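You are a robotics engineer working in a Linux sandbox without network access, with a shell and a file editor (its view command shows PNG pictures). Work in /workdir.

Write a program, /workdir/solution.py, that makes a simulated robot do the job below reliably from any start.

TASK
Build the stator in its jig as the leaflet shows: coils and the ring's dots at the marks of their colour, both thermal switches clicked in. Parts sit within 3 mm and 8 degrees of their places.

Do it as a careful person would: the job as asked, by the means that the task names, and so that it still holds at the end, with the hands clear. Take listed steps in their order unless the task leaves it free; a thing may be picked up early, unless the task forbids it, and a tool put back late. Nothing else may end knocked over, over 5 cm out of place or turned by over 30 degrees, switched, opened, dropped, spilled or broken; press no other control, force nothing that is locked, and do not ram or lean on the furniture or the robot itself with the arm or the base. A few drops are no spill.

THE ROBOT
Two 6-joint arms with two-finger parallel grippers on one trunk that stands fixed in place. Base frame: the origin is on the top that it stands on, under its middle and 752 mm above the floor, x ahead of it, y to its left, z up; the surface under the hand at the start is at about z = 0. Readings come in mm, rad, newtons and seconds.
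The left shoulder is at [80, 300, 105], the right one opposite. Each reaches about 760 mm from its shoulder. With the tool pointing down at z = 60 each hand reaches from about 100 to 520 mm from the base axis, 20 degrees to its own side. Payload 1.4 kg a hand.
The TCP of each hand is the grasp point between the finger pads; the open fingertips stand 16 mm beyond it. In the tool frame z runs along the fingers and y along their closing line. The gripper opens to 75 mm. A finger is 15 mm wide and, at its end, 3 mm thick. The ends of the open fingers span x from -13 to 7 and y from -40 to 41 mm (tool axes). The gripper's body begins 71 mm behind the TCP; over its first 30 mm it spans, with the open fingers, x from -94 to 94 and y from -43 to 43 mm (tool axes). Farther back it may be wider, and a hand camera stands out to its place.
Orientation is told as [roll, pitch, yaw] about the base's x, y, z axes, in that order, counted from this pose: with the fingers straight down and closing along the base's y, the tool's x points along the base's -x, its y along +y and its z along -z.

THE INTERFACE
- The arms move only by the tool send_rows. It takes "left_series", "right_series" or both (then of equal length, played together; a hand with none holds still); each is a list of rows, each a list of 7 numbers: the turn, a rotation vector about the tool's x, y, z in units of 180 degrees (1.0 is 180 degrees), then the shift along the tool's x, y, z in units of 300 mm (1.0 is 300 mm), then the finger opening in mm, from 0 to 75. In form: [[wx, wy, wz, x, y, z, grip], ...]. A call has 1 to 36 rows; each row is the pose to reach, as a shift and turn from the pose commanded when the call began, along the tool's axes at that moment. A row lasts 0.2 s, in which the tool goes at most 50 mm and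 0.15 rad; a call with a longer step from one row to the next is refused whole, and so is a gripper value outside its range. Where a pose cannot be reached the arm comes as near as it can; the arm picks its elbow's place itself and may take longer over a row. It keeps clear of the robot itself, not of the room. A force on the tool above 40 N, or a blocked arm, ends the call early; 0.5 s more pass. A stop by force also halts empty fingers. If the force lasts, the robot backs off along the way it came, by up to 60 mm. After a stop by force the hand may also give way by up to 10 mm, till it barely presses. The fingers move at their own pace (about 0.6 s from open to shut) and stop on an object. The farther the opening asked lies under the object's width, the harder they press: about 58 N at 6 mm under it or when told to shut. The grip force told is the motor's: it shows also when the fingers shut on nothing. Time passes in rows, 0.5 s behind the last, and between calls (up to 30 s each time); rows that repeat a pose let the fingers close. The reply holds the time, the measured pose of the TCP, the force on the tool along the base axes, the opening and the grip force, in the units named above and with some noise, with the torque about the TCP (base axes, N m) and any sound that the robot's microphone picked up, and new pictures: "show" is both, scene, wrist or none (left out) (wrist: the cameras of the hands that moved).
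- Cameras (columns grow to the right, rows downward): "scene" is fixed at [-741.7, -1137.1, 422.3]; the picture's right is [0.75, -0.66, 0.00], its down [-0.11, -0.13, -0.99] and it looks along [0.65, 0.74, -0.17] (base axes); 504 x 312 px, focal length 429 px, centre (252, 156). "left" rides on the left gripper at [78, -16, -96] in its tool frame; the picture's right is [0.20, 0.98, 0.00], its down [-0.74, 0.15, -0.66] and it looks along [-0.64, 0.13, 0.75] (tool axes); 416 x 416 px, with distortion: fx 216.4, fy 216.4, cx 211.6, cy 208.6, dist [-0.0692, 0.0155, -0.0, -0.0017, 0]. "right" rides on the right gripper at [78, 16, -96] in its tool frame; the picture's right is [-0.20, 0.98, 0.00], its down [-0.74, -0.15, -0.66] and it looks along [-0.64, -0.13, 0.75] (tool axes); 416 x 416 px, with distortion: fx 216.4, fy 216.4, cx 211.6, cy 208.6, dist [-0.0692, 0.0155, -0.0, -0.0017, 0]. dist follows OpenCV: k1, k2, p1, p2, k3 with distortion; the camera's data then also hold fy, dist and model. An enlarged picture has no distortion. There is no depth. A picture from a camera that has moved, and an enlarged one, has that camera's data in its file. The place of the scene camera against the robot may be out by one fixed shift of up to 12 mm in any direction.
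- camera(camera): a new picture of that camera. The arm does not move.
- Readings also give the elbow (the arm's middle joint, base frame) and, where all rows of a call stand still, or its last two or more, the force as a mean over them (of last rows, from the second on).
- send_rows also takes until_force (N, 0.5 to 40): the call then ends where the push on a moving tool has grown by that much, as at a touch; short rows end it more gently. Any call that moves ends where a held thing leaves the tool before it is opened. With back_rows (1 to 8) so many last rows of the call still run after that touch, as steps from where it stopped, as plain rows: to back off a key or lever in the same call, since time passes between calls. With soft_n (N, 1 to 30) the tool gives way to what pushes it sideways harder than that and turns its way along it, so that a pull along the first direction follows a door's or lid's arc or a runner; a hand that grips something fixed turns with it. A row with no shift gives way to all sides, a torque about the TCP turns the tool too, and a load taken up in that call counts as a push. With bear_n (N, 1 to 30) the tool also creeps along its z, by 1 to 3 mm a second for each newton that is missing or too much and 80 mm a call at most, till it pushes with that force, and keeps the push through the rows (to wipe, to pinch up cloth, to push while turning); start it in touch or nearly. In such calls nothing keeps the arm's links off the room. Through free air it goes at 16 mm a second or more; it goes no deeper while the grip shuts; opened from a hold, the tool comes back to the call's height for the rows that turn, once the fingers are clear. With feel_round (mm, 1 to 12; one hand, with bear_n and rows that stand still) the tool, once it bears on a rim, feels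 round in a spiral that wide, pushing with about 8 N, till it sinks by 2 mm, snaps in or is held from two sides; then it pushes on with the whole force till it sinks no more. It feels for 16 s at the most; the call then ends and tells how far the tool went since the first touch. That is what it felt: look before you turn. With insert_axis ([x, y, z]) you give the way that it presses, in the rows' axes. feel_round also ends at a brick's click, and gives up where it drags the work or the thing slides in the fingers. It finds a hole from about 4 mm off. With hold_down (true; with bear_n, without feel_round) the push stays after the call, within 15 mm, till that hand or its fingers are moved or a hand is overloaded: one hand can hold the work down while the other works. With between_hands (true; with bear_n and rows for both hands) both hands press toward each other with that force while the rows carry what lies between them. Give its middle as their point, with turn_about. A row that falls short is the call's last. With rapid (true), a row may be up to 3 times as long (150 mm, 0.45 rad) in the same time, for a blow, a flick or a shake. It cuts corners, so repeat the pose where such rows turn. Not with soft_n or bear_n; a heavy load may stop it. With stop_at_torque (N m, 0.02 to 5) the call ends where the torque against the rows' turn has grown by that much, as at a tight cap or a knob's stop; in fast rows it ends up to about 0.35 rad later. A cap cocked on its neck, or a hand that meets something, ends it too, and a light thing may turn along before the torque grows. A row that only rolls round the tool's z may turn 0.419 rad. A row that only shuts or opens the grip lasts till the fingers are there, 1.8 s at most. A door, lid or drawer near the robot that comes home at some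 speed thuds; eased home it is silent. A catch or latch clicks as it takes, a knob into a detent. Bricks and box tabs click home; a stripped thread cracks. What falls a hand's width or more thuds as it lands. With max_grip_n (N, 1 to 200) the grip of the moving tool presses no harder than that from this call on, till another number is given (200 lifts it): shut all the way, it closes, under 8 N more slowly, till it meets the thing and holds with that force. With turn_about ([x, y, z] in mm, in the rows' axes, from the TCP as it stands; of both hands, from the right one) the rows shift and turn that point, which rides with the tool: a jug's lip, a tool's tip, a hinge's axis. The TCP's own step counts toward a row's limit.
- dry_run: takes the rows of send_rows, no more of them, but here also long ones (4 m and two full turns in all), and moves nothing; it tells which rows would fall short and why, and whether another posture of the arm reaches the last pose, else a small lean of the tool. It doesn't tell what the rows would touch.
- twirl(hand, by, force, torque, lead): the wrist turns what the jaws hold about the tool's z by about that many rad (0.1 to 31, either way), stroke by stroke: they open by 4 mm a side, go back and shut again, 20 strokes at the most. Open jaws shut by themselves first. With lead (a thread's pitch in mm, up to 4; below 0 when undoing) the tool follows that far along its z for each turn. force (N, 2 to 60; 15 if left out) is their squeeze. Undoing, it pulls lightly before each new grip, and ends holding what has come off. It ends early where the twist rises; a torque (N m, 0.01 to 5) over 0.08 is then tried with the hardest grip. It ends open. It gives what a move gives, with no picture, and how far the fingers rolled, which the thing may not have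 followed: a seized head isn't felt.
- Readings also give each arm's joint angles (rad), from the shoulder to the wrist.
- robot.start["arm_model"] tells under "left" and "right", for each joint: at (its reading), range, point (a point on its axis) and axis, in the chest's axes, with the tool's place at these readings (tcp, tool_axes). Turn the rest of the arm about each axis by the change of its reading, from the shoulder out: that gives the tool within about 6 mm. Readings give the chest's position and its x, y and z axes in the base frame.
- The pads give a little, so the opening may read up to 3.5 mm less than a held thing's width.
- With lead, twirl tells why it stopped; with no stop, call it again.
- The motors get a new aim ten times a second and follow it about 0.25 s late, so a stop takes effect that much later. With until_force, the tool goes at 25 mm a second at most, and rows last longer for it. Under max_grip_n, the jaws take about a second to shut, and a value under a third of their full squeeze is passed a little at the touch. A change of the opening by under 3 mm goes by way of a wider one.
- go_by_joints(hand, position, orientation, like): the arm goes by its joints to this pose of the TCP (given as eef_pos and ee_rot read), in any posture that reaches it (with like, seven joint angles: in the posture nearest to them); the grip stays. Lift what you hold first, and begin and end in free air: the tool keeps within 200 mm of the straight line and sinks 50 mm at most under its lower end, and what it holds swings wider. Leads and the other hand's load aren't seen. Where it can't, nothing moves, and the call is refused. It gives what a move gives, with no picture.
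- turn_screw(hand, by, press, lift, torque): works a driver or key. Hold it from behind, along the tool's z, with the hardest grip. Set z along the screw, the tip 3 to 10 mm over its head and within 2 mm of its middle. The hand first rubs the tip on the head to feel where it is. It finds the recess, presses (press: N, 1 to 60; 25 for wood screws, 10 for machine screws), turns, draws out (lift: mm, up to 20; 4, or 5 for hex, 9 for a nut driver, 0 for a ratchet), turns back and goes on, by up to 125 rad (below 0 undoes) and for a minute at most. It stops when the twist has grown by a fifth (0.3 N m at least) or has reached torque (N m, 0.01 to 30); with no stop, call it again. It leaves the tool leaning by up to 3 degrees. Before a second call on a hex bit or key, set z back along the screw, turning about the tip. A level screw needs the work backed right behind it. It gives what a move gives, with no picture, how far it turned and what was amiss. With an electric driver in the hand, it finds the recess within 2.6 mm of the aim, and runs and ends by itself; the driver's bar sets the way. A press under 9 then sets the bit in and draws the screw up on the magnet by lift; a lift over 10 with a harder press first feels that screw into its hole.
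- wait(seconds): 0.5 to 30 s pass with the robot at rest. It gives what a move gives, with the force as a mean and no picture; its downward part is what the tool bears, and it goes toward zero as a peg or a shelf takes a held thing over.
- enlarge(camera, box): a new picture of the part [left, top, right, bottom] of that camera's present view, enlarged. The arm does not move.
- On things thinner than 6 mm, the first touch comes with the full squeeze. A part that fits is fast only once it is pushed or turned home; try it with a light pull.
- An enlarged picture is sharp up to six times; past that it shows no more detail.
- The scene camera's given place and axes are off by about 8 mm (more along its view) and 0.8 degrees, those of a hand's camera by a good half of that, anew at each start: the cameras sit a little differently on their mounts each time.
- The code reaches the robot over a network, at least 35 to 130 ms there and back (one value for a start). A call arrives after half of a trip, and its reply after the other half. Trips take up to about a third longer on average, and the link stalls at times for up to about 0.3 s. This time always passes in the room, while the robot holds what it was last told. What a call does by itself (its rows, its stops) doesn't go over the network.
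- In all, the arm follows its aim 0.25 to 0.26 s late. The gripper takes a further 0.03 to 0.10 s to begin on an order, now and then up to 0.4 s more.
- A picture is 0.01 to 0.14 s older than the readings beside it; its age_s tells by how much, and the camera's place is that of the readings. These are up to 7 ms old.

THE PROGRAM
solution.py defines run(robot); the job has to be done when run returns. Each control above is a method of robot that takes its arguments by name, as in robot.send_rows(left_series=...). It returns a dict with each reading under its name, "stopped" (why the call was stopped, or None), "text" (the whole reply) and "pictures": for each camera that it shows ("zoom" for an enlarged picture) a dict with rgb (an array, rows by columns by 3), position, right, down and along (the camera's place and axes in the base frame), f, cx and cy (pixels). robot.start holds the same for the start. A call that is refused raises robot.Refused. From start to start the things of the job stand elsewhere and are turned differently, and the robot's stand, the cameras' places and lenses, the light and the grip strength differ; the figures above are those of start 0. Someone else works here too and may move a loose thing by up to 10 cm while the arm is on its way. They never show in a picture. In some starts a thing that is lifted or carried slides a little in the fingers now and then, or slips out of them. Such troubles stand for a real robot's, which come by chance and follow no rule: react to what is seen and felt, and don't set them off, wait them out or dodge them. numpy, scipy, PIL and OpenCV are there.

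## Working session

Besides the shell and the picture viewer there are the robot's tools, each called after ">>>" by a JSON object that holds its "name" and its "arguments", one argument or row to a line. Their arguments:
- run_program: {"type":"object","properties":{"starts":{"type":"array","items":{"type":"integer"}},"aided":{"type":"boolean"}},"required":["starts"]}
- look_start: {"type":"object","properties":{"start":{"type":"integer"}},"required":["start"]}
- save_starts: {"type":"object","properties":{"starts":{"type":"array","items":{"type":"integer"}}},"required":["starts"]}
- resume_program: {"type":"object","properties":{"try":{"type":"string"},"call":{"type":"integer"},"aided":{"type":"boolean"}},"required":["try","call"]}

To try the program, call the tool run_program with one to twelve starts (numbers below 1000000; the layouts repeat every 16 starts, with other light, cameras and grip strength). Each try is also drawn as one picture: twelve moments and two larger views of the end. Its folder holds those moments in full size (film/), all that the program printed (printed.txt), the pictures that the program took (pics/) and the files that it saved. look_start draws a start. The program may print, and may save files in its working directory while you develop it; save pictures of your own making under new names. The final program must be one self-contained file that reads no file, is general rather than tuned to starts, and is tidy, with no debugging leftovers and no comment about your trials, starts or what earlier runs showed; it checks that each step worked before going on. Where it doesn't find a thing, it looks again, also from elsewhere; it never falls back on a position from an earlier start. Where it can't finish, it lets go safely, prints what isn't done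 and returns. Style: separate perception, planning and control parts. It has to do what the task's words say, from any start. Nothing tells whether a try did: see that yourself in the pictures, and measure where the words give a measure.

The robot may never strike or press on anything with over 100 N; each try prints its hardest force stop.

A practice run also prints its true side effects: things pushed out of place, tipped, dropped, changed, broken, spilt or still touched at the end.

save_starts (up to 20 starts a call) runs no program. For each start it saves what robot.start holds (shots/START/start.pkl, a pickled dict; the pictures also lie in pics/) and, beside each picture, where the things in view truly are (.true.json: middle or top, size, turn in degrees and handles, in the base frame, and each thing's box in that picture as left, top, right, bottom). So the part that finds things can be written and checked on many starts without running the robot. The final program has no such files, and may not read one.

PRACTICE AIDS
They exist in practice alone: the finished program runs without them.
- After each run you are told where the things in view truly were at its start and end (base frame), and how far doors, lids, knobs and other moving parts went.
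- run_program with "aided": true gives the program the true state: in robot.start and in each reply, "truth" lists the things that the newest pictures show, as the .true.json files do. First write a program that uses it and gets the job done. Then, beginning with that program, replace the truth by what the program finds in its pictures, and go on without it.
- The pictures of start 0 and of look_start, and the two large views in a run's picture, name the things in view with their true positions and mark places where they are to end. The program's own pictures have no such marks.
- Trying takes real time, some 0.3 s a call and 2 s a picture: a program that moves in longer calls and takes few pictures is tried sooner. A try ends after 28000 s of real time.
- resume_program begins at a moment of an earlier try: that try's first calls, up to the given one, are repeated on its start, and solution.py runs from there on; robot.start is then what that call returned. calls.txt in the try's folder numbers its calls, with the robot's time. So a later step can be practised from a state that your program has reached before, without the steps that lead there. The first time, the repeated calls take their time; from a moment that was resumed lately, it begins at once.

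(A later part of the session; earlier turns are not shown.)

```bash
cd /workdir && wc -l src/*.py dev/*.py && cat mk.sh && cat src/a_geometry.py src/b_shapes.py
```

```text
    92 src/a_geometry.py
   201 src/b_shapes.py
   141 src/c_arm.py
   384 src/d_perception.py
   243 src/e_planning.py
   138 src/f_control.py
   191 src/g_job.py
    21 dev/arm0.py
    40 dev/base.py
    12 dev/c0.py
    21 dev/cam.py
    36 dev/do.py
    58 dev/dots.py
    23 dev/e1.py
    24 dev/e2.py
    42 dev/e3.py
    23 dev/e4.py
    25 dev/e5.py
    11 dev/e6.py
    11 dev/ed.py
    75 dev/eng.py
    37 dev/ffit.py
    42 dev/fitkin.py
    31 dev/fitkin2.py
    47 dev/fitkin3.py
    31 dev/k.py
    34 dev/kin.py
     1 dev/lib.py
    43 dev/models.py
    14 dev/mont.py
    17 dev/paints.py
    41 dev/pf2.py
    37 dev/pfit.py
    34 dev/rec.py
     8 dev/show.py
    21 dev/sl.py
    17 dev/t.py
    36 dev/tail0.py
    13 dev/x1.py
    11 dev/x2.py
    40 dev/x3.py
    22 dev/x4.py
    20 dev/x5.py
  2409 total
#!/bin/sh
cd /workdir; cat src/[a-h]_*.py dev/rec.py dev/tail0.py "$@" > solution.py; python3 -m py_compile solution.py
"""Builds the stator in its jig: yoke, six coils, six wedges, link ring, two thermal switches.

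Lengths are in mm, angles in rad, poses are 4 x 4 matrices. The world frame lies close to the
robot's base frame, with the bench top at z = 0. The file has these parts: geometry, shapes,
arm model, perception, planning, control, and the job itself.
"""
import functools
import itertools

import cv2
import numpy as np
from scipy.spatial import ConvexHull
from scipy.spatial.transform import Rotation

# ======================================================================================
# Geometry
# ======================================================================================

X, Y, Z = np.eye(3)
DEG = np.pi / 180
DOWN = np.diag([-1.0, 1.0, -1.0])  # the tool's axes with the fingers straight down


def unit(v):
    return v / (np.linalg.norm(v, axis=-1, keepdims=True) + 1e-12)


def skew(a):
    return np.array([[0, -a[2], a[1]], [a[2], 0, -a[0]], [-a[1], a[0], 0]])


def spin(axis, angle):
    k = skew(axis)
    return np.eye(3) + np.sin(angle) * k + (1 - np.cos(angle)) * k @ k


def frame(rotation=np.eye(3), position=(0, 0, 0)):
    pose = np.eye(4)
    pose[:3, :3], pose[:3, 3] = rotation, position
    return pose


def shift(x=0.0, y=0.0, z=0.0):
    return frame(position=(x, y, z))


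def turn(axis, angle, about=np.zeros(3)):
    rotation = spin(axis, angle)
    return frame(rotation, about - rotation @ about)


def inverse(pose):
    return frame(pose[:3, :3].T, -pose[:3, :3].T @ pose[:3, 3])


def apply(pose, points):
    return np.asarray(points) @ pose[:3, :3].T + pose[:3, 3]


def from_twist(twist):
    """Pose from a shift and a rotation vector."""
    return frame(Rotation.from_rotvec(twist[3:]).as_matrix(), twist[:3])


def to_twist(pose):
    return np.r_[pose[:3, 3], Rotation.from_matrix(pose[:3, :3]).as_rotvec()]


def lever(pose, point):
    """Maps a small twist in the axes of a pose to the shift of a point and a turn, in world axes."""
    rotation = pose[:3, :3]
    return np.block([[rotation, -skew(point - pose[:3, 3]) @ rotation], [np.zeros((3, 3)), rotation]])


def heading(pose):
    return np.arctan2(pose[1, 0], pose[0, 0])


def apart(a, b):
    """Distance of two points seen from above."""
    return np.hypot(a[0] - b[0], a[1] - b[1])


def angle_between(a, b):
    return np.arccos(np.clip((np.sum(a[:3, :3] * b[:3, :3]) - 1) / 2, -1, 1))


def certainty(*spreads):
    """Information matrix of independent errors."""
    return np.diag(1 / np.square(np.array(spreads, float)))


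# ======================================================================================
# Shapes: every thing is a set of painted convex solids
# ======================================================================================

PAINTS = {  # usual colour, and how far its tint strays (see tint)
    'bench': ((146, 132, 108), (.025, .025, .25)), 'plate': ((48, 48, 48), (.04, .04, .25)),
    'red': ((161, 41, 43), (.2, .08, .25)), 'yellow': ((194, 157, 36), (.05, .22, .22)),
    'blue': ((40, 66, 145), (.14, .12, .25)), 'white': ((190, 184, 168), (.03, .035, .3)),
    'steel': ((72, 71, 66), (.04, .04, .45)), 'iron': ((64, 61, 57), (.05, .05, .4)),
    'copper': ((94, 41, 13), (.15, .2, .3)), 'brass': ((110, 85, 35), (.2, .3, .4)),
    'green': ((58, 119, 94), (.15, .06, .35)), 'black': ((42, 43, 43), (.06, .06, .4)),
    'orange': ((185, 88, 40), (.08, .1, .2)), 'tin': ((101, 91, 74), (.04, .04, .25)),
    'finger': ((66, 66, 68), (.04, .04, .3))}
PAINT_NAMES = list(PAINTS)
ALBEDO, STRAY = np.array(list(PAINTS.values()), np.float32).transpose(1, 0, 2)
CREASED = np.isin(PAINT_NAMES, ('red', 'yellow', 'blue', 'white', 'iron', 'black', 'orange'))  # their folds show
COLOURS = ('red', 'yellow', 'blue')
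PLATE_TOP = 8.0
MARK_RADIUS = 72.0
FINGERTIP = 14.0  # from the TCP to the end of the fingers


class Body:
    """Solids given as (corners, paint, spacing of the edge samples or 0 for none)."""

    def __init__(self, solids):
        self.corners = np.vstack([corners for corners, _, _ in solids])
        self.centre = (self.corners.min(0) + self.corners.max(0)) / 2
        self.radius = np.linalg.norm(self.corners - self.centre, axis=1).max()
        self.solids, samples, outline = [], [], [self.corners]
        for corners, paint, spacing in solids:
            planes = ConvexHull(corners).equations
            planes = planes[np.unique(planes.round(5) + 0.0, axis=0, return_index=True)[1]]
            middle = corners.mean(0)
            self.solids.append((planes, PAINT_NAMES.index(paint), middle,
                                np.linalg.norm(corners - middle, axis=1).max()))
            if spacing:
                samples += self._edge_samples(corners, planes, spacing)
            outline += [sample[0] for sample in self._edge_samples(corners, planes, 2 * spacing or self.radius / 12)]
        self.outline = np.unique(np.vstack(outline).round(), axis=0, return_index=True)[1]
        self.outline = np.vstack(outline)[self.outline]
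        samples = np.array(samples).reshape(-1, 4, 3)
        self.points, self.tangents, self.faces = samples[:, 0], samples[:, 1], samples[:, 2:]

    @staticmethod
    def _edge_samples(corners, planes, spacing):
        on = abs(corners @ planes[:, :3].T + planes[:, 3]) < 2e-3
        is_decal = np.ptp(corners[:, 2]) < 0.2
        samples = []
        for i, j in zip(*np.nonzero(np.triu(on.astype(int) @ on.T == 2, 1))):
            edge = corners[j] - corners[i]
            length = np.linalg.norm(edge)
            if length < 0.8 or is_decal and corners[i, 2] < corners[:, 2].max():
                continue
            count = max(1, round(length / spacing))
            samples += [[corners[i] + edge * (k + 0.5) / count, edge / length, *planes[on[i] & on[j], :3]]
                        for k in range(count)]
        return samples

    def clearance(self, points, limit):
        """Lower bound of the distance from the points to the body, at most the limit."""
        points = points[np.linalg.norm(points - self.centre, axis=1) < self.radius + limit]
        if not len(points):
            return limit
        return min(limit, *((points @ planes[:, :3].T + planes[:, 3]).max(1).min() for planes, *_ in self.solids))


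def prism(outline, bottom, top):
    return np.array([[x, y, z] for z in (bottom, top) for x, y in outline], float)


def box(x0, x1, y0, y1, z0, z1):
    return prism([(x0, y0), (x1, y0), (x1, y1), (x0, y1)], z0, z1)


def taper(x0, half0, x1, half1, z0, z1):
    return prism([(x0, -half0), (x1, -half1), (x1, half1), (x0, half0)], z0, z1)


def circle(radius, count, x=0.0):
    angles = np.arange(count) * 2 * np.pi / count
    return np.c_[x + radius * np.cos(angles), radius * np.sin(angles)]


def turned(corners, degrees):
    return corners @ spin(Z, degrees * DEG).T


@functools.cache
def jig_body(marks):
    """Origin on the plate's top; mark k lies at k * 60 degrees."""
    solids = [(box(-81.1, 81.1, -81.1, 81.1, -PLATE_TOP, 0), 'plate', 0),
              (np.vstack([prism(circle(18.5, 24), 0, 33), prism(circle(16.5, 24), 33, 35)[24:]]), 'steel', 0)]
    for k, colour in enumerate(marks):
        solids += [(turned(prism(circle(7.5, 20, MARK_RADIUS), 0, 0.05), 60 * k), colour, 3),
                   (turned(box(44.7, 50.9, -5, 5, 0, 9), 60 * k + 30), 'iron', 0)]
    block = np.vstack([box(51.5, 60, -17, 17, 0, 17.5), box(53.5, 58, -15, 15, 17.5, 19.5)[4:]])
    return Body(solids + [(turned(block, angle), 'white', 0) for angle in (60, 180, 300)])


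def yoke_body():
    """A hexagonal ring with a dovetail slot in the middle of each side."""
    slope, corner = np.tan(30 * DEG), (55 * np.cos(30 * DEG), 27.5)
    back = [(46, -46 * slope), (corner[0], -corner[1]), (51, -21.7), (51, 21.7), corner, (46, 46 * slope)]
    cheeks = [[(40, s * 4.6), (46, s * 6.75), (46, s * 46 * slope), (40, s * 40 * slope)] for s in (1, -1)]
    return Body([(turned(prism(outline, 0, 28), 60 * k), 'iron', 3) for k in range(6) for outline in [back] + cheeks])


def coil_body(colour):
    """Origin under the tab, x toward the dovetail."""
    winding = np.vstack([taper(-5.95, 9.27, 10.4, 18.22, 3.1, 42.9), taper(-5.95, 6.17, 10.4, 15.12, 0, 46)])
    return Body([(winding, 'copper', 2), (box(11, 11.2, -17.37, 17.37, 4, 42.2), colour, 4),
                 (taper(11.2, 3.9, 17.4, 6.23, 9.4, 37.1), 'iron', 1.5),
                 (taper(-8.97, 7.6, -5.95, 9.27, 9.4, 37.1), 'iron', 2),
                 (box(-8.96, 8.96, -5.96, 5.96, 44.8, 57.7), colour, 1), (box(-1, 6.95, -0.9, 0.9, 57.7, 63), 'brass', 1.5)])


@functools.cache
def ring_body(marks):
    outer, inner = circle(41, 24), circle(15, 24)
    solids = [(prism([inner[k], outer[k], outer[k - 1], inner[k - 1]], 11, 16), 'green', 5) for k in range(24)]
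    solids += [(turned(taper(13.5, 7.8, 37.5, 21.6, 6, 11), 60 * k + 30), 'green', 0) for k in range(6)]
    solids += [(turned(prism(circle(5.23, 16, 33), 16, 16.05), 60 * k), c, 2) for k, c in enumerate(marks)]
    walls = [box(20.6, 23.63, -11.4, 11.4, 16, 24), box(32.37, 35.4, -11.4, 11.4, 16, 24),
             box(23.63, 32.37, 8.38, 11.4, 16, 24), box(23.63, 32.37, -11.4, -8.38, 16, 24)]
    return Body(solids + [(turned(wall, angle), 'black', 2) for angle in (90, 270) for wall in walls])


def finger_body(side):
    levels = [(FINGERTIP, -4.6, 6.75, -0.15, 2.86), (-11.8, -28, 6.9, 0.65, 7.15), (-55, -64.5, 6.6, 3.1, 25.25)]
    rings = [[(x, side * y, z) for x in (x0, x1) for y in (y0, y1)] for z, x0, x1, y0, y1 in levels]
    return Body([(np.array(a + b), 'finger', spacing) for a, b, spacing in zip(rings, rings[1:], (1.5, 3))])


YOKE = yoke_body()
COILS = {colour: coil_body(colour) for colour in COLOURS}
WEDGE = Body([(box(-12.1, 12.1, -2.45, 2.45, 0, 58), 'white', 1.5)])
SWITCH = Body([(box(-7.9, 7.9, -3.95, 3.95, 0, 12.5), 'tin', 1), (box(-7.9, 7.9, -3.95, 3.95, 12.5, 23.7), 'orange', 1)])
RACK = Body([(box(-19.9, 19.9, -125, 125, 0, 3.3), 'plate', 5), (box(-18.7, 18.7, -105, 105, 3.3, 18.6), 'plate', 5)])
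RACK_SLOTS = [shift(0, 36 * k - 90, 4) for k in range(6)]
FINGERS = {side: finger_body(side) for side in (1, -1)}
PALM = Body([(box(-80, 7, -62, 62, -101, -55), 'finger', 0)])
WRIST = Body([(box(-90, 94, -45, 45, -125, -71), 'finger', 0), (box(-90, 5, -45, 45, -250, -125), 'finger', 0)])
MAST = Body([(prism(circle(45, 12), 0, 700), 'steel', 0)])


def hand_scene(tool, opening):
    """The hand as (body, pose) pairs, fingers first."""
    return [(body, tool @ shift(y=side * opening / 2)) for side, body in FINGERS.items()] + [(PALM, tool)]


def hand_bulk(tool, opening):
    return hand_scene(tool, opening) + [(WRIST, tool)]


def gap(movers, others, limit):
    """Least distance between two lists of (body, pose) pairs, at most the limit."""
    for (a, pose_a), (b, pose_b) in itertools.product(movers, others):
        between = inverse(pose_b) @ pose_a
        if np.linalg.norm(apply(between, a.centre) - b.centre) < a.radius + b.radius + limit:
            limit = b.clearance(apply(between, a.outline), limit)
            limit = a.clearance(apply(inverse(between), b.outline), limit)
    return limit


def lowest(scene):
    return min(apply(pose, body.corners)[:, 2].min() for body, pose in scene)


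def highest(scene):
    return max(apply(pose, body.corners)[:, 2].max() for body, pose in scene)


def cast(scene, origin, rays):
    """Casts unit rays into a scene of (body, pose) pairs over the bench: range, paint, normal, index."""
    reach, paints = np.full(len(rays), 1e4), np.zeros(len(rays), int)
    normals, owners = np.tile(Z, (len(rays), 1)), np.full(len(rays), -1)

    def toward(directions, centre, radius):
        gap = centre @ centre - radius ** 2
        return directions @ centre > np.sqrt(gap) if gap > 0 else np.ones(len(directions), bool)

    for index, (body, pose) in enumerate(scene):
        start, local = (origin - pose[:3, 3]) @ pose[:3, :3], rays @ pose[:3, :3]
        near = np.nonzero(toward(local, body.centre - start, body.radius))[0]
        local = local[near]
        for planes, paint, middle, radius in body.solids if len(near) else ():
            aimed = toward(local, middle - start, radius)
            if not aimed.any():
                continue
            slopes = local[aimed] @ planes[:, :3].T + 1e-12
            ranges = -(planes[:, :3] @ start + planes[:, 3]) / slopes
            entries = np.where(slopes < 0, ranges, -1e9)
            entry, chosen = entries.max(1), near[aimed]
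            hit = (entry < np.where(slopes > 0, ranges, 1e9).min(1)) & (entry > 0) & (entry < reach[chosen])
            chosen = chosen[hit]
            reach[chosen], paints[chosen], owners[chosen] = entry[hit], paint, index
            normals[chosen] = planes[entries[hit].argmax(1), :3] @ pose[:3, :3].T
    return reach, paints, normals, owners
```

```bash
cd /workdir && cat src/c_arm.py src/e_planning.py
```

```text
# ======================================================================================
# Arm model: nominal kinematics, and the true arm as calibrated against the jig
# ======================================================================================

SIDES = {'left': 1.0, 'right': -1.0}
JOINT_LOW = np.array([-2.583, -1.535, 0.035, -1.535, 0.035, -2.059])
JOINT_HIGH = np.array([3.019, 2.059, 3.054, 1.535, 3.106, 2.059])
JOINT_REFERENCE = np.array([0, 0, 1, 1, 1, 0]) * np.pi / 2


def shoulder(side):
    return np.array([60, 300 * SIDES[side], 105.0])


def chain(side, joints):
    """Nominal tool pose, and a point on each joint's axis and its direction."""
    sign, y = SIDES[side], 300 * SIDES[side]
    points = np.array([[60, y, 64], [80, y, 105], [80, y, 369], [325, y, 429], [325, y, 355], [325, y, 319.7]])
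    axes = np.array([-sign * Z, Y, Y, Y, sign * X, sign * Z])
    motion = np.eye(4)
    for k, angle in enumerate(joints - JOINT_REFERENCE):
        step = turn(axes[k], angle, points[k])
        points[k], axes[k] = apply(motion, points[k]), motion[:3, :3] @ axes[k]
        motion = motion @ step
    return motion @ frame(DOWN, (281, y, 188.75)), points, axes


def forward(side, joints):
    return chain(side, joints)[0]


def backward(side, tool):
    """Nominal joint angles for a tool pose, or None beyond the reach."""
    sign = SIDES[side]
    wrist = apply(tool, (-44, 0, -166.25)) - shoulder(side)
    bearing = np.arctan2(wrist[1], wrist[0])
    local = spin(Z, -bearing) @ tool[:3, :3]
    sway, pitch = np.arcsin(np.clip(local[1, 2], -1, 1)), np.arctan2(-local[0, 2], -local[2, 2])
    across = (spin(Y, pitch) @ spin(X, sway)).T @ local[:, 0]
    out, up = np.hypot(wrist[0], wrist[1]) - 20 + 74 * np.sin(pitch), wrist[2] + 74 * np.cos(pitch)
    upper, fore, span = 264.0, np.hypot(245, 60), np.hypot(out, up)
    if span > upper + fore - 4:
        return None
    bend = np.arccos(np.clip((span ** 2 - upper ** 2 - fore ** 2) / (2 * upper * fore), -1, 1))
    lift = np.arctan2(out, up) - np.arctan2(fore * np.sin(bend), upper + fore * np.cos(bend))
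    elbow = bend + np.arctan2(60, 245)
    return np.array([(-sign * bearing - JOINT_LOW[0]) % (2 * np.pi) + JOINT_LOW[0], lift, elbow,
                     pitch + np.pi - lift - elbow, np.pi / 2 + sign * sway, sign * np.arctan2(-across[1], -across[0])])


def room(joints):
    """Distance to the nearest joint limit."""
    return -1.0 if joints is None else min((joints - JOINT_LOW).min(), (JOINT_HIGH - joints).min())


def gravity_torques(side, joints):
    tool, points, axes = chain(side, joints)
    centres = np.array([(points[1] + points[2]) / 2, (points[2] + points[3]) / 2, points[3], apply(tool, (-40, 0, -110))])
    weights = 9.81e-3 * np.array([1.47, 0.98, 0.8, 0.9]) * (np.array([1, 2, 3, 5]) >= np.arange(6)[:, None])
    moments = weights @ centres - weights.sum(1)[:, None] * points
    return (np.cross(moments, -Z) * axes).sum(1)


class ArmModel:
    """Where the camera and the fingers truly are at given joint readings.

    Five groups of six errors: base pose, joint zeros, sag per N m, play, and camera mount.
    """
    EXPECTED = np.r_[0, 0, 0, 0, -0.9 * DEG, np.zeros(7), np.array([0, .045, .07, .33, .85, 0, -.175, -.03, -.012, -.02, -.06, -.05]) * DEG,
                     np.zeros(6)]
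    SPREAD = np.r_[3, 3, 3, .015, .015, 1e-4, np.full(6, 0.04),
                   np.array([1e-3, .02, .03, .12, .2, .03, .025, .02, .01, .01, .02, .02]) * DEG, 1, 1, 1.5, .005, .005, .005]

    def __init__(self, side, nominal_mount):
        self.side, self.nominal_mount = side, nominal_mount
        self.mount = nominal_mount  # the camera in the frame of the fingers
        self.errors = self.EXPECTED.copy()

    def _base(self):
        pivot = shift(*shoulder(self.side))
        return pivot @ from_twist(self.errors[:6]) @ inverse(pivot)

    def _loads(self, joints, lead):
        return np.array([np.ones(6), gravity_torques(self.side, joints), np.tanh(400 * lead) * np.ones(6)])

    def _bend(self, joints, lead):
        return (self.errors[6:24].reshape(3, 6) * self._loads(joints, lead)).sum(0)

    def camera(self, joints, lead=0.0):
        """lead: how far the joints' commands lie ahead of their readings."""
        flange = self._base() @ forward(self.side, joints + self._bend(joints, lead))
        return flange @ self.mount @ from_twist(self.errors[24:])

    def tool(self, joints, lead=0.0):
        return self.camera(joints, lead) @ inverse(self.mount)

    def joints(self, tool):
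        """Joint readings that put the fingers at a true pose, or None beyond the reach."""
        flange = tool @ self.mount @ inverse(self.mount @ from_twist(self.errors[24:]))
        joints = backward(self.side, inverse(self._base()) @ flange)
        return None if joints is None else joints - self._bend(joints, 0.0)

    def sensitivity(self, joints, lead, point):
        """How a point that rides with the camera shifts and turns with each error."""
        base = self._base()
        _, points, axes = chain(self.side, joints + self._bend(joints, lead))
        points, axes = apply(base, points), axes @ base[:3, :3].T
        by_joint = np.c_[np.cross(axes, point - points), axes].T
        return np.hstack([lever(base @ shift(*shoulder(self.side)), point),
                          *(by_joint * load for load in self._loads(joints, lead)),
                          lever(self.camera(joints, lead), point)])


def calibrate(models, sightings, jig):
    """Fits both arms' errors and the jig's place to sightings of the jig; returns its pose.

    A sighting is (side, joints, lead, jig pose in the camera's frame, information of that pose).
    """
    size = len(ArmModel.EXPECTED)
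    columns = {side: slice(3 + k * size, 3 + (k + 1) * size) for k, side in enumerate(models)}
    prior = certainty(1e3, 1e3, 10, *np.tile(ArmModel.SPREAD, len(models)))
    for _ in range(4):
        normal = prior.copy()
        pull = prior @ np.r_[0, 0, 0, np.concatenate([model.EXPECTED - model.errors for model in models.values()])]
        for side, joints, lead, in_camera, information in sightings:
            seen = models[side].camera(joints, lead) @ in_camera
            misfit = to_twist(inverse(jig) @ seen)
            slope = np.zeros((6, len(pull)))
            slope[[0, 1, 5], [0, 1, 2]] = -1
            slope[:, columns[side]] = lever(jig, jig[:3, 3]).T @ models[side].sensitivity(joints, lead, seen[:3, 3])
            weight = np.linalg.inv(np.linalg.inv(information) + np.diag(np.square([.25, .25, .2, .0012, .0012, .001])))
            weight /= np.sqrt(1 + misfit @ weight @ misfit / 20)
            normal += slope.T @ weight @ slope
            pull -= slope.T @ weight @ misfit
        step = np.linalg.solve(normal, pull)
        jig = jig @ shift(step[0], step[1]) @ turn(Z, step[2])
        for side, model in models.items():
            model.errors += step[columns[side]]
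    return jig


# ======================================================================================
# Planning
# ======================================================================================

JOINT_MARGIN = 0.035
PAD = np.array([1.0, 0.0, FINGERTIP - 6])  # the point between the pads that a grip is built round


class Sort:
    """How one sort of part is handled.

    holds: (pad point, direction across the closing line in degrees, width, cost), in the part's frame.
    way_in: offsets from the seat at which the part is lined up, one after the other.
    """

    def __init__(self, weight, push, way_in, holds):
        self.weight, self.push, self.way_in = weight, push, [shift(*offset) for offset in way_in]
        self.grips = [Grip(shift(*point) @ turn(Z, across * DEG) @ turn(Y, -pitch * DEG) @ frame(DOWN) @ shift(*-PAD),
                           width, cost + abs(pitch) / 20 + (pitch / 30) ** 2)
                      for point, across, width, cost in holds for pitch in (0, 10, -10, 20, -20, 30, -30, 40, -40, 50, 60)]


class Grip:
    def __init__(self, tool, width, cost):
        self.tool, self.width, self.cost = tool, width, cost


SORTS = {
    'yoke': Sort(6.0, 4, [(0, 0, 17)],
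                 [(turned(np.array([45.5, 8 * side, 20]), 60 * k), 60 * k - 90 * side, 11, 0) for k in range(6) for side in (1, -1)]),
    'coil': Sort(1.0, 5, [(-1, 0, 50), (-1.2, 0, 31), (0, 0, 22)],
                 [((0, 0, 56.5), across, 12, 0) for across in (0, 180)] + [((0, 0, 56.5), across, 18, 1) for across in (90, 270)]),
    'wedge': Sort(0.1, 5, [(0, 0, 52)], [((x, 0, 54), across, 4.9, 0) for x in (-5, 5) for across in (0, 180)]),
    'ring': Sort(0.6, 5, [(0, 0, 14)],
                 [((0, y, 23.5), across, width, 0) for y in (-28, 28) for across, width in ((0, 14.8), (180, 14.8), (90, 22.8), (270, 22.8))]),
    'switch': Sort(0.1, 20, [(0, 0, 12)], [((0, 0, 19), across, 7.9, 0) for across in (0, 180)])}


class Part:
    """A loose thing, or one that is seated in the jig."""

    def __init__(self, kind, body, pose):
        self.kind, self.body, self.pose, self.seated = kind, body, pose, False

    @property
    def sort(self):
        return SORTS['coil' if self.kind in COLOURS else self.kind]

    @property
    def centre(self):
        return apply(self.pose, self.body.centre)


class Bench:
    """What is known to stand on the bench."""

    def __init__(self):
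        self.jig = self.marks = self.rack = self.leaflet = None
        self.parts = []

    def fixed(self):
        jig = None if self.jig is None else (jig_body(self.marks), self.jig)
        return [entry for entry in (jig, self.rack) if entry]

    def low_things(self, without=None):
        return self.fixed() + [(part.body, part.pose) for part in self.parts if part is not without]

    def tall_things(self):
        return [(MAST, np.eye(4))] + [self.leaflet] * bool(self.leaflet)

    def obstacles(self, without=None):
        return self.low_things(without) + self.tall_things()

    def ceiling(self, without=None):
        """The height above which hand and load pass over all but the tall things."""
        return max([66.0] + [highest([entry]) for entry in self.low_things(without)]) + 12

    def loose(self, kind):
        return [part for part in self.parts if part.kind == kind and not part.seated]

    def seated(self, kind):
        return next((part for part in self.parts if part.kind == kind and part.seated), None)

    def seats(self, kind):
        """The free places of a kind of part, with the turns in which it fits."""
        if kind == 'yoke':
            return [self.jig @ shift(z=8.6) @ turn(Z, 60 * k * DEG) for k in range(6)]
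        yoke = self.seated('yoke').pose
        yoke = yoke @ turn(Z, -round(heading(inverse(self.jig) @ yoke) / (60 * DEG)) * 60 * DEG)
        slots = [yoke @ turn(Z, 60 * k * DEG) for k in range(6)]
        halves = np.eye(4), turn(Z, np.pi)
        if kind in COLOURS:
            seats = [slot @ shift(28) for slot, colour in zip(slots, self.marks) if colour == kind]
        elif kind == 'wedge':
            seats = [slot @ turn(Z, 30 * DEG) @ shift(31.5) @ half for slot in slots for half in halves]
        elif kind == 'ring':
            seats = [yoke @ shift(z=52) @ half for half in halves]
        else:
            seats = [self.seated('ring').pose @ end @ shift(0, 28, 16) @ half for end in halves for half in halves]
        taken = [part.pose[:3, 3] for part in self.parts if part.seated and part.kind == kind]
        return [seat for seat in seats if all(apart(seat[:3, 3], place) > 10 for place in taken)]


def reach(model, tool, lean=0.0, about=np.zeros(3)):
    """Joints for a tool pose, leaning outward about a point of the tool if need be; None if there are none."""
    across = np.cross(unit((tool[:3, 3] - shoulder(model.side)) * (1, 1, 0)), Z)
    for angle in np.arange(0, lean + 1e-6, 2 * DEG):
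        joints = model.joints(turn(across, angle, apply(tool, about)) @ tool)
        if room(joints) > JOINT_MARGIN:
            return joints
    return None


def looking_at(model, point, distance, bearing, slope, roll=0.0):
    """The tool pose whose camera sees a point in the clear upper part of its picture."""
    rotation = spin(Z, bearing) @ spin(Y, -slope) @ spin(Z, roll) @ DOWN
    camera = frame(rotation) @ model.mount
    return frame(rotation, point - apply(camera, distance * unit(np.array([0, -0.36, 1]))))


def bearing_to(side, point):
    return np.arctan2(*(point - shoulder(side))[1::-1])


def is_roomy(model, bench, joints, margin=8.0):
    """Whether the open hand stands above the low things and clear of the tall ones."""
    if room(joints) < JOINT_MARGIN:
        return False
    hand = hand_bulk(model.tool(joints), 75)
    return lowest(hand) > bench.ceiling() + margin - 12 and gap(hand, bench.tall_things(), margin + 10) >= margin + 10


def overlook(model, bearing, radius, roll=0.0):
    """Joints from which the camera looks over the bench."""
    position = shoulder(model.side) * (1, 1, 0) + spin(Z, bearing) @ (radius, 0, 150)
    return reach(model, frame(spin(Z, bearing + roll) @ DOWN, position), 30 * DEG)


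def calibration_poses(model, bench, count):
    """Joints with the jig in view that tell the most about the arm's errors, in a short round."""
    random, centre, options = np.random.default_rng(0), bench.jig[:3, 3], []
    for _ in range(1500):
        tool = looking_at(model, centre, random.uniform(200, 380), bearing_to(model.side, centre) + random.uniform(-1.5, 1.5),
                          random.uniform(-0.2, 0.6), random.uniform(-1.6, 1.6))
        joints = model.joints(shift(*random.uniform(-20, 20, 2)) @ tool)
        if len(options) < 120 and room(joints) > 0.08 and is_roomy(model, bench, joints, 35):
            eye = unit(model.camera(joints)[:3, 3] - centre)
            if eye[2] > 0.6:
                slope = model.sensitivity(joints, 0.0, centre) * model.SPREAD
                options.append((joints, slope / np.array([.3, .3, .3, .0015, .0015, .0015])[:, None]))
    information, chosen = np.eye(len(model.SPREAD)), []
    while options and len(chosen) < count:
        gains = [np.linalg.slogdet(information + slope.T @ slope)[1] for _, slope in options]
        joints, slope = options.pop(int(np.argmax(gains)))
        information += slope.T @ slope
        chosen.append(joints)
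    return chosen[:1] + sorted(chosen[1:], key=lambda joints: joints[5])


def route(model, bench, start, goal, opening, load=None):
    """Joint waypoints from start to goal that pass over the low things and round the tall ones, or None.

    load: the held part and its pose in the tool's frame.
    """
    def bulk(joints):
        tool = model.tool(joints)
        return hand_bulk(tool, opening) + ([(load[0].body, tool @ load[1])] if load else [])

    def raised(joints, extra=0.0):
        steps = [joints]
        for _ in range(12):
            missing = ceiling + extra - lowest(bulk(steps[-1]))
            if missing < 1:
                return steps
            tool = shift(z=min(missing + 1, 25)) @ model.tool(steps[-1])
            inward = unit((shoulder(model.side) - tool[:3, 3]) * (1, 1, 0))
            pivot = load[1][:3, 3] if load else PAD
            options = (reach(model, shift(*pull * inward) @ tool, 20 * DEG, pivot) for pull in (0, 4, 10, 20))
            steps.append(next((joints for joints in options if joints is not None), steps[-1]))
        return steps

    def is_free(a, b):
        for joints in np.linspace(a, b, int(abs(b - a).max() / 0.06) + 3)[1:-1]:
            scene = bulk(joints)
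            if lowest(scene) < ceiling - 6 or gap(scene, bench.tall_things(), 4) < 4:
                return False
        return True

    ceiling = bench.ceiling(load[0] if load else None)
    for extra, radius in ((0, None), (25, None), (25, 200), (25, 130), (70, 130)):
        up, down = raised(start, extra), raised(goal, extra)[::-1]
        middle = []
        for joints in (up[-1], down[0]) if radius else ():
            tucked = overlook(model, -SIDES[model.side] * joints[0], radius)
            middle += [] if tucked is None else raised(tucked, extra)[-1:]
        over = [up[-1]] + middle + [down[0]]
        if all(is_free(a, b) for a, b in zip(over, over[1:])):
            return up[1:] + middle + down
    return None


def posture_cost(model, tools):
    """Cost of standing in each of some tool poses, by how near the joint limits are; None if one is out of reach."""
    least = min(room(model.joints(tool)) for tool in tools)
    return None if least < JOINT_MARGIN else 0.1 / least


def clearance_cost(bench, part, tool, opening):
    """Cost of the open hand's nearness to other things; None if it would touch."""
    hand = hand_bulk(tool, opening)
    least = min(gap(hand, bench.low_things(part), 6), gap(hand, bench.tall_things(), 16) - 10, lowest(hand))
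    return None if least < 0.5 else 3 / least - 0.5


class Move:
    """One way to carry a part to a pose."""

    def __init__(self, cost, side, part, grip, goal):
        self.cost, self.side, self.part, self.grip, self.goal = cost, side, part, grip, goal


def cheapest_move(models, bench, parts, seats):
    """The best way to put one of some parts straight into one of some seats, or None."""
    sort, options = parts[0].sort, []
    for (side, model), grip in itertools.product(models.items(), sort.grips):
        picks = [(posture_cost(model, [shift(z=z) @ part.pose @ grip.tool for z in (0, 30)]), part) for part in parts]
        picks = [entry for entry in picks if entry[0] is not None]
        for seat in seats if picks else ():
            cost = posture_cost(model, [seat @ offset @ grip.tool for offset in (np.eye(4), sort.way_in[0])])
            if cost is not None:
                options += [Move(grip.cost + cost + more, side, part, grip, seat) for more, part in picks]
    best = None
    for move in sorted(options, key=lambda move: move.cost):
        if best and best.cost < move.cost:
            break
        for pose, spare in ((move.goal, 4), (move.part.pose, 12)):
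            cost = clearance_cost(bench, move.part, pose @ move.grip.tool, move.grip.width + spare)
            move.cost += np.inf if cost is None else cost
        if move.cost < (best.cost if best else np.inf):
            best = move
    return best
```

```bash
cd /workdir && cat src/f_control.py src/g_job.py
```

```text
# ======================================================================================
# Control
# ======================================================================================

FRICTION = np.array([0.3, 0.5, 0.45, 0.4, 0.4, 0.35]) * DEG  # how far a moving joint trails its command
STIFFNESS = np.array([80, 80, 80, 10, 10, 10])  # N m per rad
SHAKE = np.array([0.4, 0.65, -0.65, 0.45, 0.5, -0.48]) * DEG


class Failure(Exception):
    """A step did not work."""


class Arm:
    """One arm, led by joint angles. Rows count from the last command, so that command is kept track of."""

    def __init__(self, robot, side):
        self.robot, self.side, self.reply = robot, side, robot.start
        self.opening, self.balance, self.droop = 75.0, np.ones(3), np.zeros(6)
        self.load = None  # the held part and its pose in the tool's frame
        self.lens = robot.start['pictures'][side]
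        self.model = ArmModel(side, inverse(self._tool_reading()) @ camera_reading(self.lens))
        self.command = self.joints
        self.anchor()

    def _tool_reading(self):
        rotation = Rotation.from_euler('xyz', self.reply[self.side + '_ee_rot']).as_matrix()
        return frame(rotation @ DOWN, self.reply[self.side + '_eef_pos'])

    def _joints_at(self, tool):
        joints = backward(self.side, tool)
        return np.delete(self.reply[self.side + '_joint angles'], 2) if joints is None else joints

    @property
    def joints(self):
        return self._joints_at(self._tool_reading())

    @property
    def tool(self):
        return self.model.tool(self.joints, self.command - self.holding(self.joints))

    @property
    def width(self):
        return self.reply[self.side + '_width']

    def pushing(self, joints, point, force):
        """How far the commands must lead the joints for a force (N, base axes) at a point of the tool."""
        tool, points, axes = chain(self.side, joints)
        return np.cross(axes, apply(tool, point) - points) @ force / 1000 / STIFFNESS

    def holding(self, joints, share=1.0):
        """The command that holds the arm, and a share of its load's weight, at some joint angles."""
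        if not self.load:
            return joints + self.droop
        part, hold = self.load
        return joints + self.droop + self.pushing(joints, apply(hold, part.body.centre), share * part.sort.weight * Z)

    def anchor(self):
        """Commands the pose that the arm stands in, so that the command is known again."""
        self.command = np.clip(self.holding(self.joints), JOINT_LOW + 0.01, JOINT_HIGH - 0.01)
        tool = forward(self.side, self.command)
        self.reply = self.robot.go_by_joints(
            hand=self.side, position=tool[:3, 3].tolist(), like=np.insert(self.command, 2, 0).tolist(),
            orientation=Rotation.from_matrix(tool[:3, :3] @ DOWN).as_euler('xyz').tolist())

    def play(self, commands, opening=None, **options):
        """Sends one row for each joint command; steps that are too long for a row are split."""
        self.opening = self.opening if opening is None else float(np.clip(opening, 0, 75))
        path, last = [], self.command
        for goal in np.clip(commands, JOINT_LOW + 0.004, JOINT_HIGH - 0.004):
            for count in itertools.count(1):
                steps = np.linspace(last, goal, count + 1)
                tools = [forward(self.side, joints) for joints in steps]
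                if all(np.linalg.norm(a[:3, 3] - b[:3, 3]) < 42 and angle_between(a, b) < 0.135 for a, b in zip(tools, tools[1:])):
                    break
            path += zip(steps[1:], tools[1:])
            last = goal
        for first in range(0, len(path), 36):
            origin = inverse(forward(self.side, self.command))
            twists = [to_twist(origin @ tool) for _, tool in path[first:first + 36]]
            rows = [[*(twist[3:] / np.pi).tolist(), *(twist[:3] / 300).tolist(), self.opening] for twist in twists]
            self.reply = self.robot.send_rows(**{self.side + '_series': rows}, **options)
            self.command = path[first + len(rows) - 1][0]
            if self.reply['stopped']:
                self.command = self.joints
                raise Failure(self.reply['stopped'])

    def shaken(self, joints, strength=2.0, count=8):
        """Commands that swing round a goal and die away: friction then holds the joints close to it."""
        sizes = np.linspace(strength, 0.7, count) * (-1) ** np.arange(count)
        return [self.holding(joints) + SHAKE * size for size in np.repeat(sizes, 2)] + [self.holding(joints)]

    def go(self, waypoints, opening=None, shake=0.0):
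        """Passes through joint waypoints and ends near the last one, the nearer the more it shakes there."""
        steps = np.diff([self.joints] + list(waypoints), axis=0)
        commands = [self.holding(joints) + FRICTION * np.tanh(step / (0.2 * DEG)) for joints, step in zip(waypoints, steps)]
        self.play(commands + (self.shaken(waypoints[-1], shake) if shake else commands[-1:]), opening)
        if shake >= 2:
            self.droop += 0.5 * (waypoints[-1] - self.joints)

    def joints_for(self, tool):
        joints = self.model.joints(tool)
        if room(joints) < 0.005:
            raise Failure('out of reach')
        return joints

    def slide(self, start, goal, dither=1.0, pace=2.0, force=0.0):
        """Moves the tool along a line, by so many mm a swing, with a dither that takes the friction out."""
        count = int(np.ceil(np.linalg.norm(goal[:3, 3] - start[:3, 3]) / pace / 2)) * 2 + 2
        twist, commands = to_twist(inverse(start) @ goal), []
        for k in range(1, count + 5):
            joints = self.joints_for(start @ from_twist(twist * min(1, k / count)))
            commands += [self.holding(joints) + SHAKE * dither * (-1) ** (k + 1)] * 2
        self.play(commands + [self.holding(joints)])

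    def set_fingers(self, opening):
        self.play([self.command] * 5, opening)

    def look(self, point=None, size=None):
        """A picture of the whole view, or an enlarged one of a patch of that size (mm) round a point."""
        if point is None:
            return self._picture(self.robot.camera(camera=self.side)['pictures'][self.side])
        lens = Picture(self.lens, self.tool @ self.model.mount, 1)
        half = np.clip(size / 2 * lens.scale(point), 35, lens.size.min() / 2)
        middle = np.clip(lens.project(point), half, lens.size - half)
        box_ = [int(edge) for edge in np.r_[middle - half, middle + half]]
        return self._picture(self.robot.enlarge(camera=self.side, box=box_)['pictures']['zoom'])

    def _picture(self, data):
        joints = self._joints_at(camera_reading(data) @ inverse(self.model.nominal_mount))
        lead = self.command - self.holding(joints)
        picture = Picture(data, self.model.camera(joints, lead), self.balance)
        picture.data, picture.joints, picture.lead = data, joints, lead
        picture.tool = picture.pose @ inverse(self.model.mount)
        picture.hand = hand_scene(picture.tool, self.width)
        return picture


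# ======================================================================================
# The job
# ======================================================================================

WANTED = {'yoke': 1, 'red': 2, 'yellow': 2, 'blue': 2, 'wedge': 6, 'ring': 1, 'switch': 2}
SYMMETRY = {'yoke': 6, 'wedge': 2, 'ring': 2, 'switch': 2}


def standing_poses(kind):
    period = 360 / SYMMETRY.get(kind, 1)
    return [turn(Z, angle * DEG) for angle in np.arange(0, period, 7.5 if kind == 'yoke' else 12)]


class Cell:
    """The robot at its bench."""

    def __init__(self, robot):
        self.arms = {side: Arm(robot, side) for side in SIDES}
        self.bench = Bench()
        self.dismissed = []

    def body_of(self, kind):
        return {'yoke': YOKE, 'wedge': WEDGE, 'switch': SWITCH, 'ring': ring_body(self.bench.marks), **COILS}[kind]

    def travel(self, arm, goal, opening=None, shake=0.0):
        waypoints = route(arm.model, self.bench, arm.joints, goal, max(opening or 0, arm.width), arm.load)
        if waypoints is None:
            raise Failure('no free way')
        arm.go(waypoints, opening, shake)

    def park(self, arm):
        self.travel(arm, overlook(arm.model, SIDES[arm.side] * -5 * DEG, 170))

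    def set_up(self):
        """Finds the jig and the leaflet, and calibrates both arms."""
        sweeps = []
        for arm in self.arms.values():
            shots = []
            for bearing, opening in ((20, 75), (-15, 40), (-50, 75), (-32, 20), (-5, 60)):
                arm.go([overlook(arm.model, SIDES[arm.side] * bearing * DEG, 170)], opening)
                shots.append((arm.look(), arm.width))
            arm.balance = white_balance([picture.data for picture, _ in shots])
            for picture, _ in shots:
                picture.rgb *= arm.balance
            mount, share = fit_mount(shots, arm.model.mount)
            print(arm.side, 'mount', share, to_twist(mount @ inverse(arm.model.mount)))
            arm.model.mount = mount
            sweeps += [(arm, picture, width) for picture, width in shots]

        def reposed():
            for arm, picture, width in sweeps:
                picture.pose = arm.model.camera(picture.joints, picture.lead)
                picture.eye = picture.pose[:3, 3]
                picture.hand = hand_scene(picture.pose @ inverse(arm.model.mount), width)
            return [picture for _, picture, _ in sweeps]

        bench, sightings = self.bench, []
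        found = [find_jig(picture) for picture in reposed()]
        print([f and (round(f[0], 2), f[1][:3, 3], heading(f[1]) / DEG, f[2][:3]) for f in found])
        _, pose, bench.marks, _ = max(filter(None, found), key=lambda entry: entry[0])
        bench.jig = shift(pose[0, 3], pose[1, 3], PLATE_TOP) @ turn(Z, heading(pose))
        bench.leaflet = find_leaflet(reposed())
        models = {side: arm.model for side, arm in self.arms.items()}

        def sight(arm, picture):
            found = find_jig(picture, (bench.jig, bench.marks))
            if found:
                sightings.append((arm.side, picture.joints, picture.lead, inverse(picture.pose) @ found[1], found[3]))
            print(found and (round(found[0], 2), to_twist(inverse(bench.jig) @ found[1]) * (1, 1, 1, 57, 57, 57)))
            if found:
                bench.jig = calibrate(models, sightings, bench.jig)

        for arm, picture, _ in sweeps:
            reposed()
            sight(arm, picture)
        for arm in self.arms.values():
            for joints in calibration_poses(arm.model, bench, 10):
                self.travel(arm, joints, 75)
                sight(arm, arm.look(bench.jig[:3, 3], 230))
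            self.park(arm)
        bench.leaflet = find_leaflet(reposed())

    def take_stock(self, arm):
        """Identifies what shows in the arm's view and is not known yet."""
        bench, picture = self.bench, arm.look()
        hints = [(kind, point, None) for kind, point in colour_patches(picture)] + list(dark_outlines(picture, picture.hand))
        for kind, point, angle in hints:
            known = cast(bench.obstacles() + picture.hand, picture.eye, unit(point - picture.eye)[None])[3][0] >= 0
            if known or any(apart(point, part.centre) < 25 for part in bench.parts):
                continue
            if kind == 'rack':
                if bench.rack is None:
                    bodies = [(RACK, np.eye(4))] + [(WEDGE, slot) for slot in RACK_SLOTS]
                    close = arm.look(point, 300)
                    poses = [turn(Z, angle + k * 2.5 * DEG) for k in range(-3, 4)]
                    pose, sureness = locate(close, bodies, poses, point, 25, close.hand + bench.low_things())
                    print(kind, point, pose[:3, 3], heading(pose) / DEG, round(sureness, 2))
                    if sureness > 0.5:
                        bench.rack = RACK, pose
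                        bench.parts += [Part('wedge', WEDGE, pose @ slot) for slot in RACK_SLOTS]
            elif sum(part.kind == kind for part in bench.parts) < WANTED[kind]:
                body = self.body_of(kind)
                close = arm.look(point, 2 * body.radius + 50)
                pose, sureness = locate(close, [(body, np.eye(4))], standing_poses(kind), point, 25, close.hand + bench.low_things())
                print(kind, point, pose[:3, 3], round(heading(pose) / DEG), round(sureness, 2))
                if sureness > 0.47:
                    bench.parts.append(Part(kind, body, pose))

    def missing(self):
        return [kind for kind, count in WANTED.items() if sum(part.kind == kind for part in self.bench.parts) < count]

    def survey(self):
        rounds = [[(-5, 170), (35, 170), (35, 330), (0, 330), (-35, 330), (-45, 170), (-80, 170)],
                  [(75, 170), (120, 150), (-120, 130), (-160, 130), (-65, 300), (-20, 430), (15, 430)]]
        for stations in rounds:
            for arm in self.arms.values():
                for bearing, radius in stations:
                    joints = overlook(arm.model, SIDES[arm.side] * bearing * DEG, radius)
                    if self.missing() and is_roomy(arm.model, self.bench, joints):
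                        self.travel(arm, joints, 75)
                        self.take_stock(arm)
                self.park(arm)

    def inspect(self, arm, part):
        """Corrects the pose of a part that stands in the arm's view; returns the share of its edges met."""
        picture = arm.look(part.centre, 2 * part.body.radius + 30)
        pose, share = settle(picture, [(part.body, np.eye(4))], part.pose, picture.hand + self.bench.low_things(part), (5, 3, 2, 1.2, 0.8, 0.6))
        print(' inspect', round(share, 2), tw(inverse(part.pose) @ pose))
        part.pose = pose
        return share

    def check_hold(self, arm, spread=1.0):
        part, hold = arm.load
        picture = arm.look(apply(arm.tool @ hold, part.body.centre), 2 * part.body.radius + 15)
        origin = picture.tool @ shift(*PAD)
        view = picture, origin, [(part.body, shift(*-PAD) @ hold)], picture.hand + self.bench.low_things(part)
        motion, _, share = fit_edges([view], certainty(2 * spread, 0.5, 1.5 * spread, .015, .03 * spread, .015), (3, 2, 1.2, 0.8, 0.6))
        arm.load = part, shift(*PAD) @ motion @ shift(*-PAD) @ hold
        print(' hold', round(share, 2), tw(motion), 'width', arm.width)
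        return share

    def pick(self, arm, part, grip):
        opening = grip.width + 12
        above = max(8, highest([(part.body, part.pose)]) + 10 - lowest(hand_bulk(part.pose @ grip.tool, opening)))
        self.travel(arm, arm.joints_for(shift(z=above + 10) @ part.pose @ grip.tool), opening, 2)
        self.inspect(arm, part)
        arm.go([arm.joints_for(shift(z=above) @ part.pose @ grip.tool)], shake=2)
        self.inspect(arm, part)
        arm.slide(shift(z=above) @ part.pose @ grip.tool, part.pose @ grip.tool, pace=4)
        self.inspect(arm, part)
        print(' at grip', tw(inverse(part.pose @ grip.tool) @ arm.tool))
        before = arm.tool
        arm.set_fingers(0)
        print(' closed', arm.width, tw(inverse(before) @ arm.tool))
        offset = to_twist(inverse(before @ shift(*PAD)) @ part.pose @ grip.tool @ shift(*PAD)) * (1, 0, 1, 0, 1, 0)
        start = arm.tool
        arm.load = part, shift(*PAD) @ from_twist(offset) @ shift(*-PAD) @ inverse(grip.tool)
        arm.go([arm.joints_for(shift(z=z) @ start) for z in (0, 0, 5, 10, 20, 30)], shake=2)
        print(' lifted', tw(inverse(start) @ arm.tool), arm.droop / DEG, np.array(arm.reply[arm.side + '_mean force']) if arm.side + '_mean force' in arm.reply else None)
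        self.check_hold(arm)

    def register(self, arm, guide=None):
        """Looks at the jig and corrects the pose of a part that is seated in it.

        Returns the motion from the world as known to the world as this view has it, and the tool's pose.
        """
        bench, picture = self.bench, arm.look(self.bench.jig[:3, 3], 200)
        held = arm.load and arm.load[0]
        others = picture.hand + ([(held.body, picture.tool @ arm.load[1])] if held else [])
        seated = [part for part in bench.parts if part.seated and part is not held]
        view = picture, bench.jig, [(jig_body(bench.marks), np.eye(4))], others + [(part.body, part.pose) for part in seated]
        motion, _, share = fit_edges([view], certainty(2, 2, 1, .003, .003, .01), (3, 1.5, 0.8, 0.6))
        world = bench.jig @ motion @ inverse(bench.jig)
        if guide:
            others += [(body, world @ pose) for body, pose in bench.fixed() + [(part.body, part.pose) for part in seated if part is not guide]]
            view = picture, world @ guide.pose, [(guide.body, np.eye(4))], others
            motion, _, share = fit_edges([view], certainty(1, 1, .2, 1e-4, 1e-4, .02), (1.5, 0.8, 0.6))
            guide.pose = guide.pose @ motion
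        return world, picture.tool

    def line_up(self, arm, goal, tolerance, tries=4, shake=2):
        for attempt in range(tries + 1):
            motion, tool = self.register(arm)
            wanted = motion @ goal @ inverse(arm.load[1])
            error = to_twist(inverse(motion @ goal) @ tool @ arm.load[1])
            print('  error', tw(from_twist(error)))
            if attempt == tries or np.hypot(*error[:2]) < tolerance and abs(error[2]) < 2 and abs(error[3:]).max() < 0.8 * DEG:
                return motion
            arm.go([arm.joints_for(wanted)], shake=shake)
```

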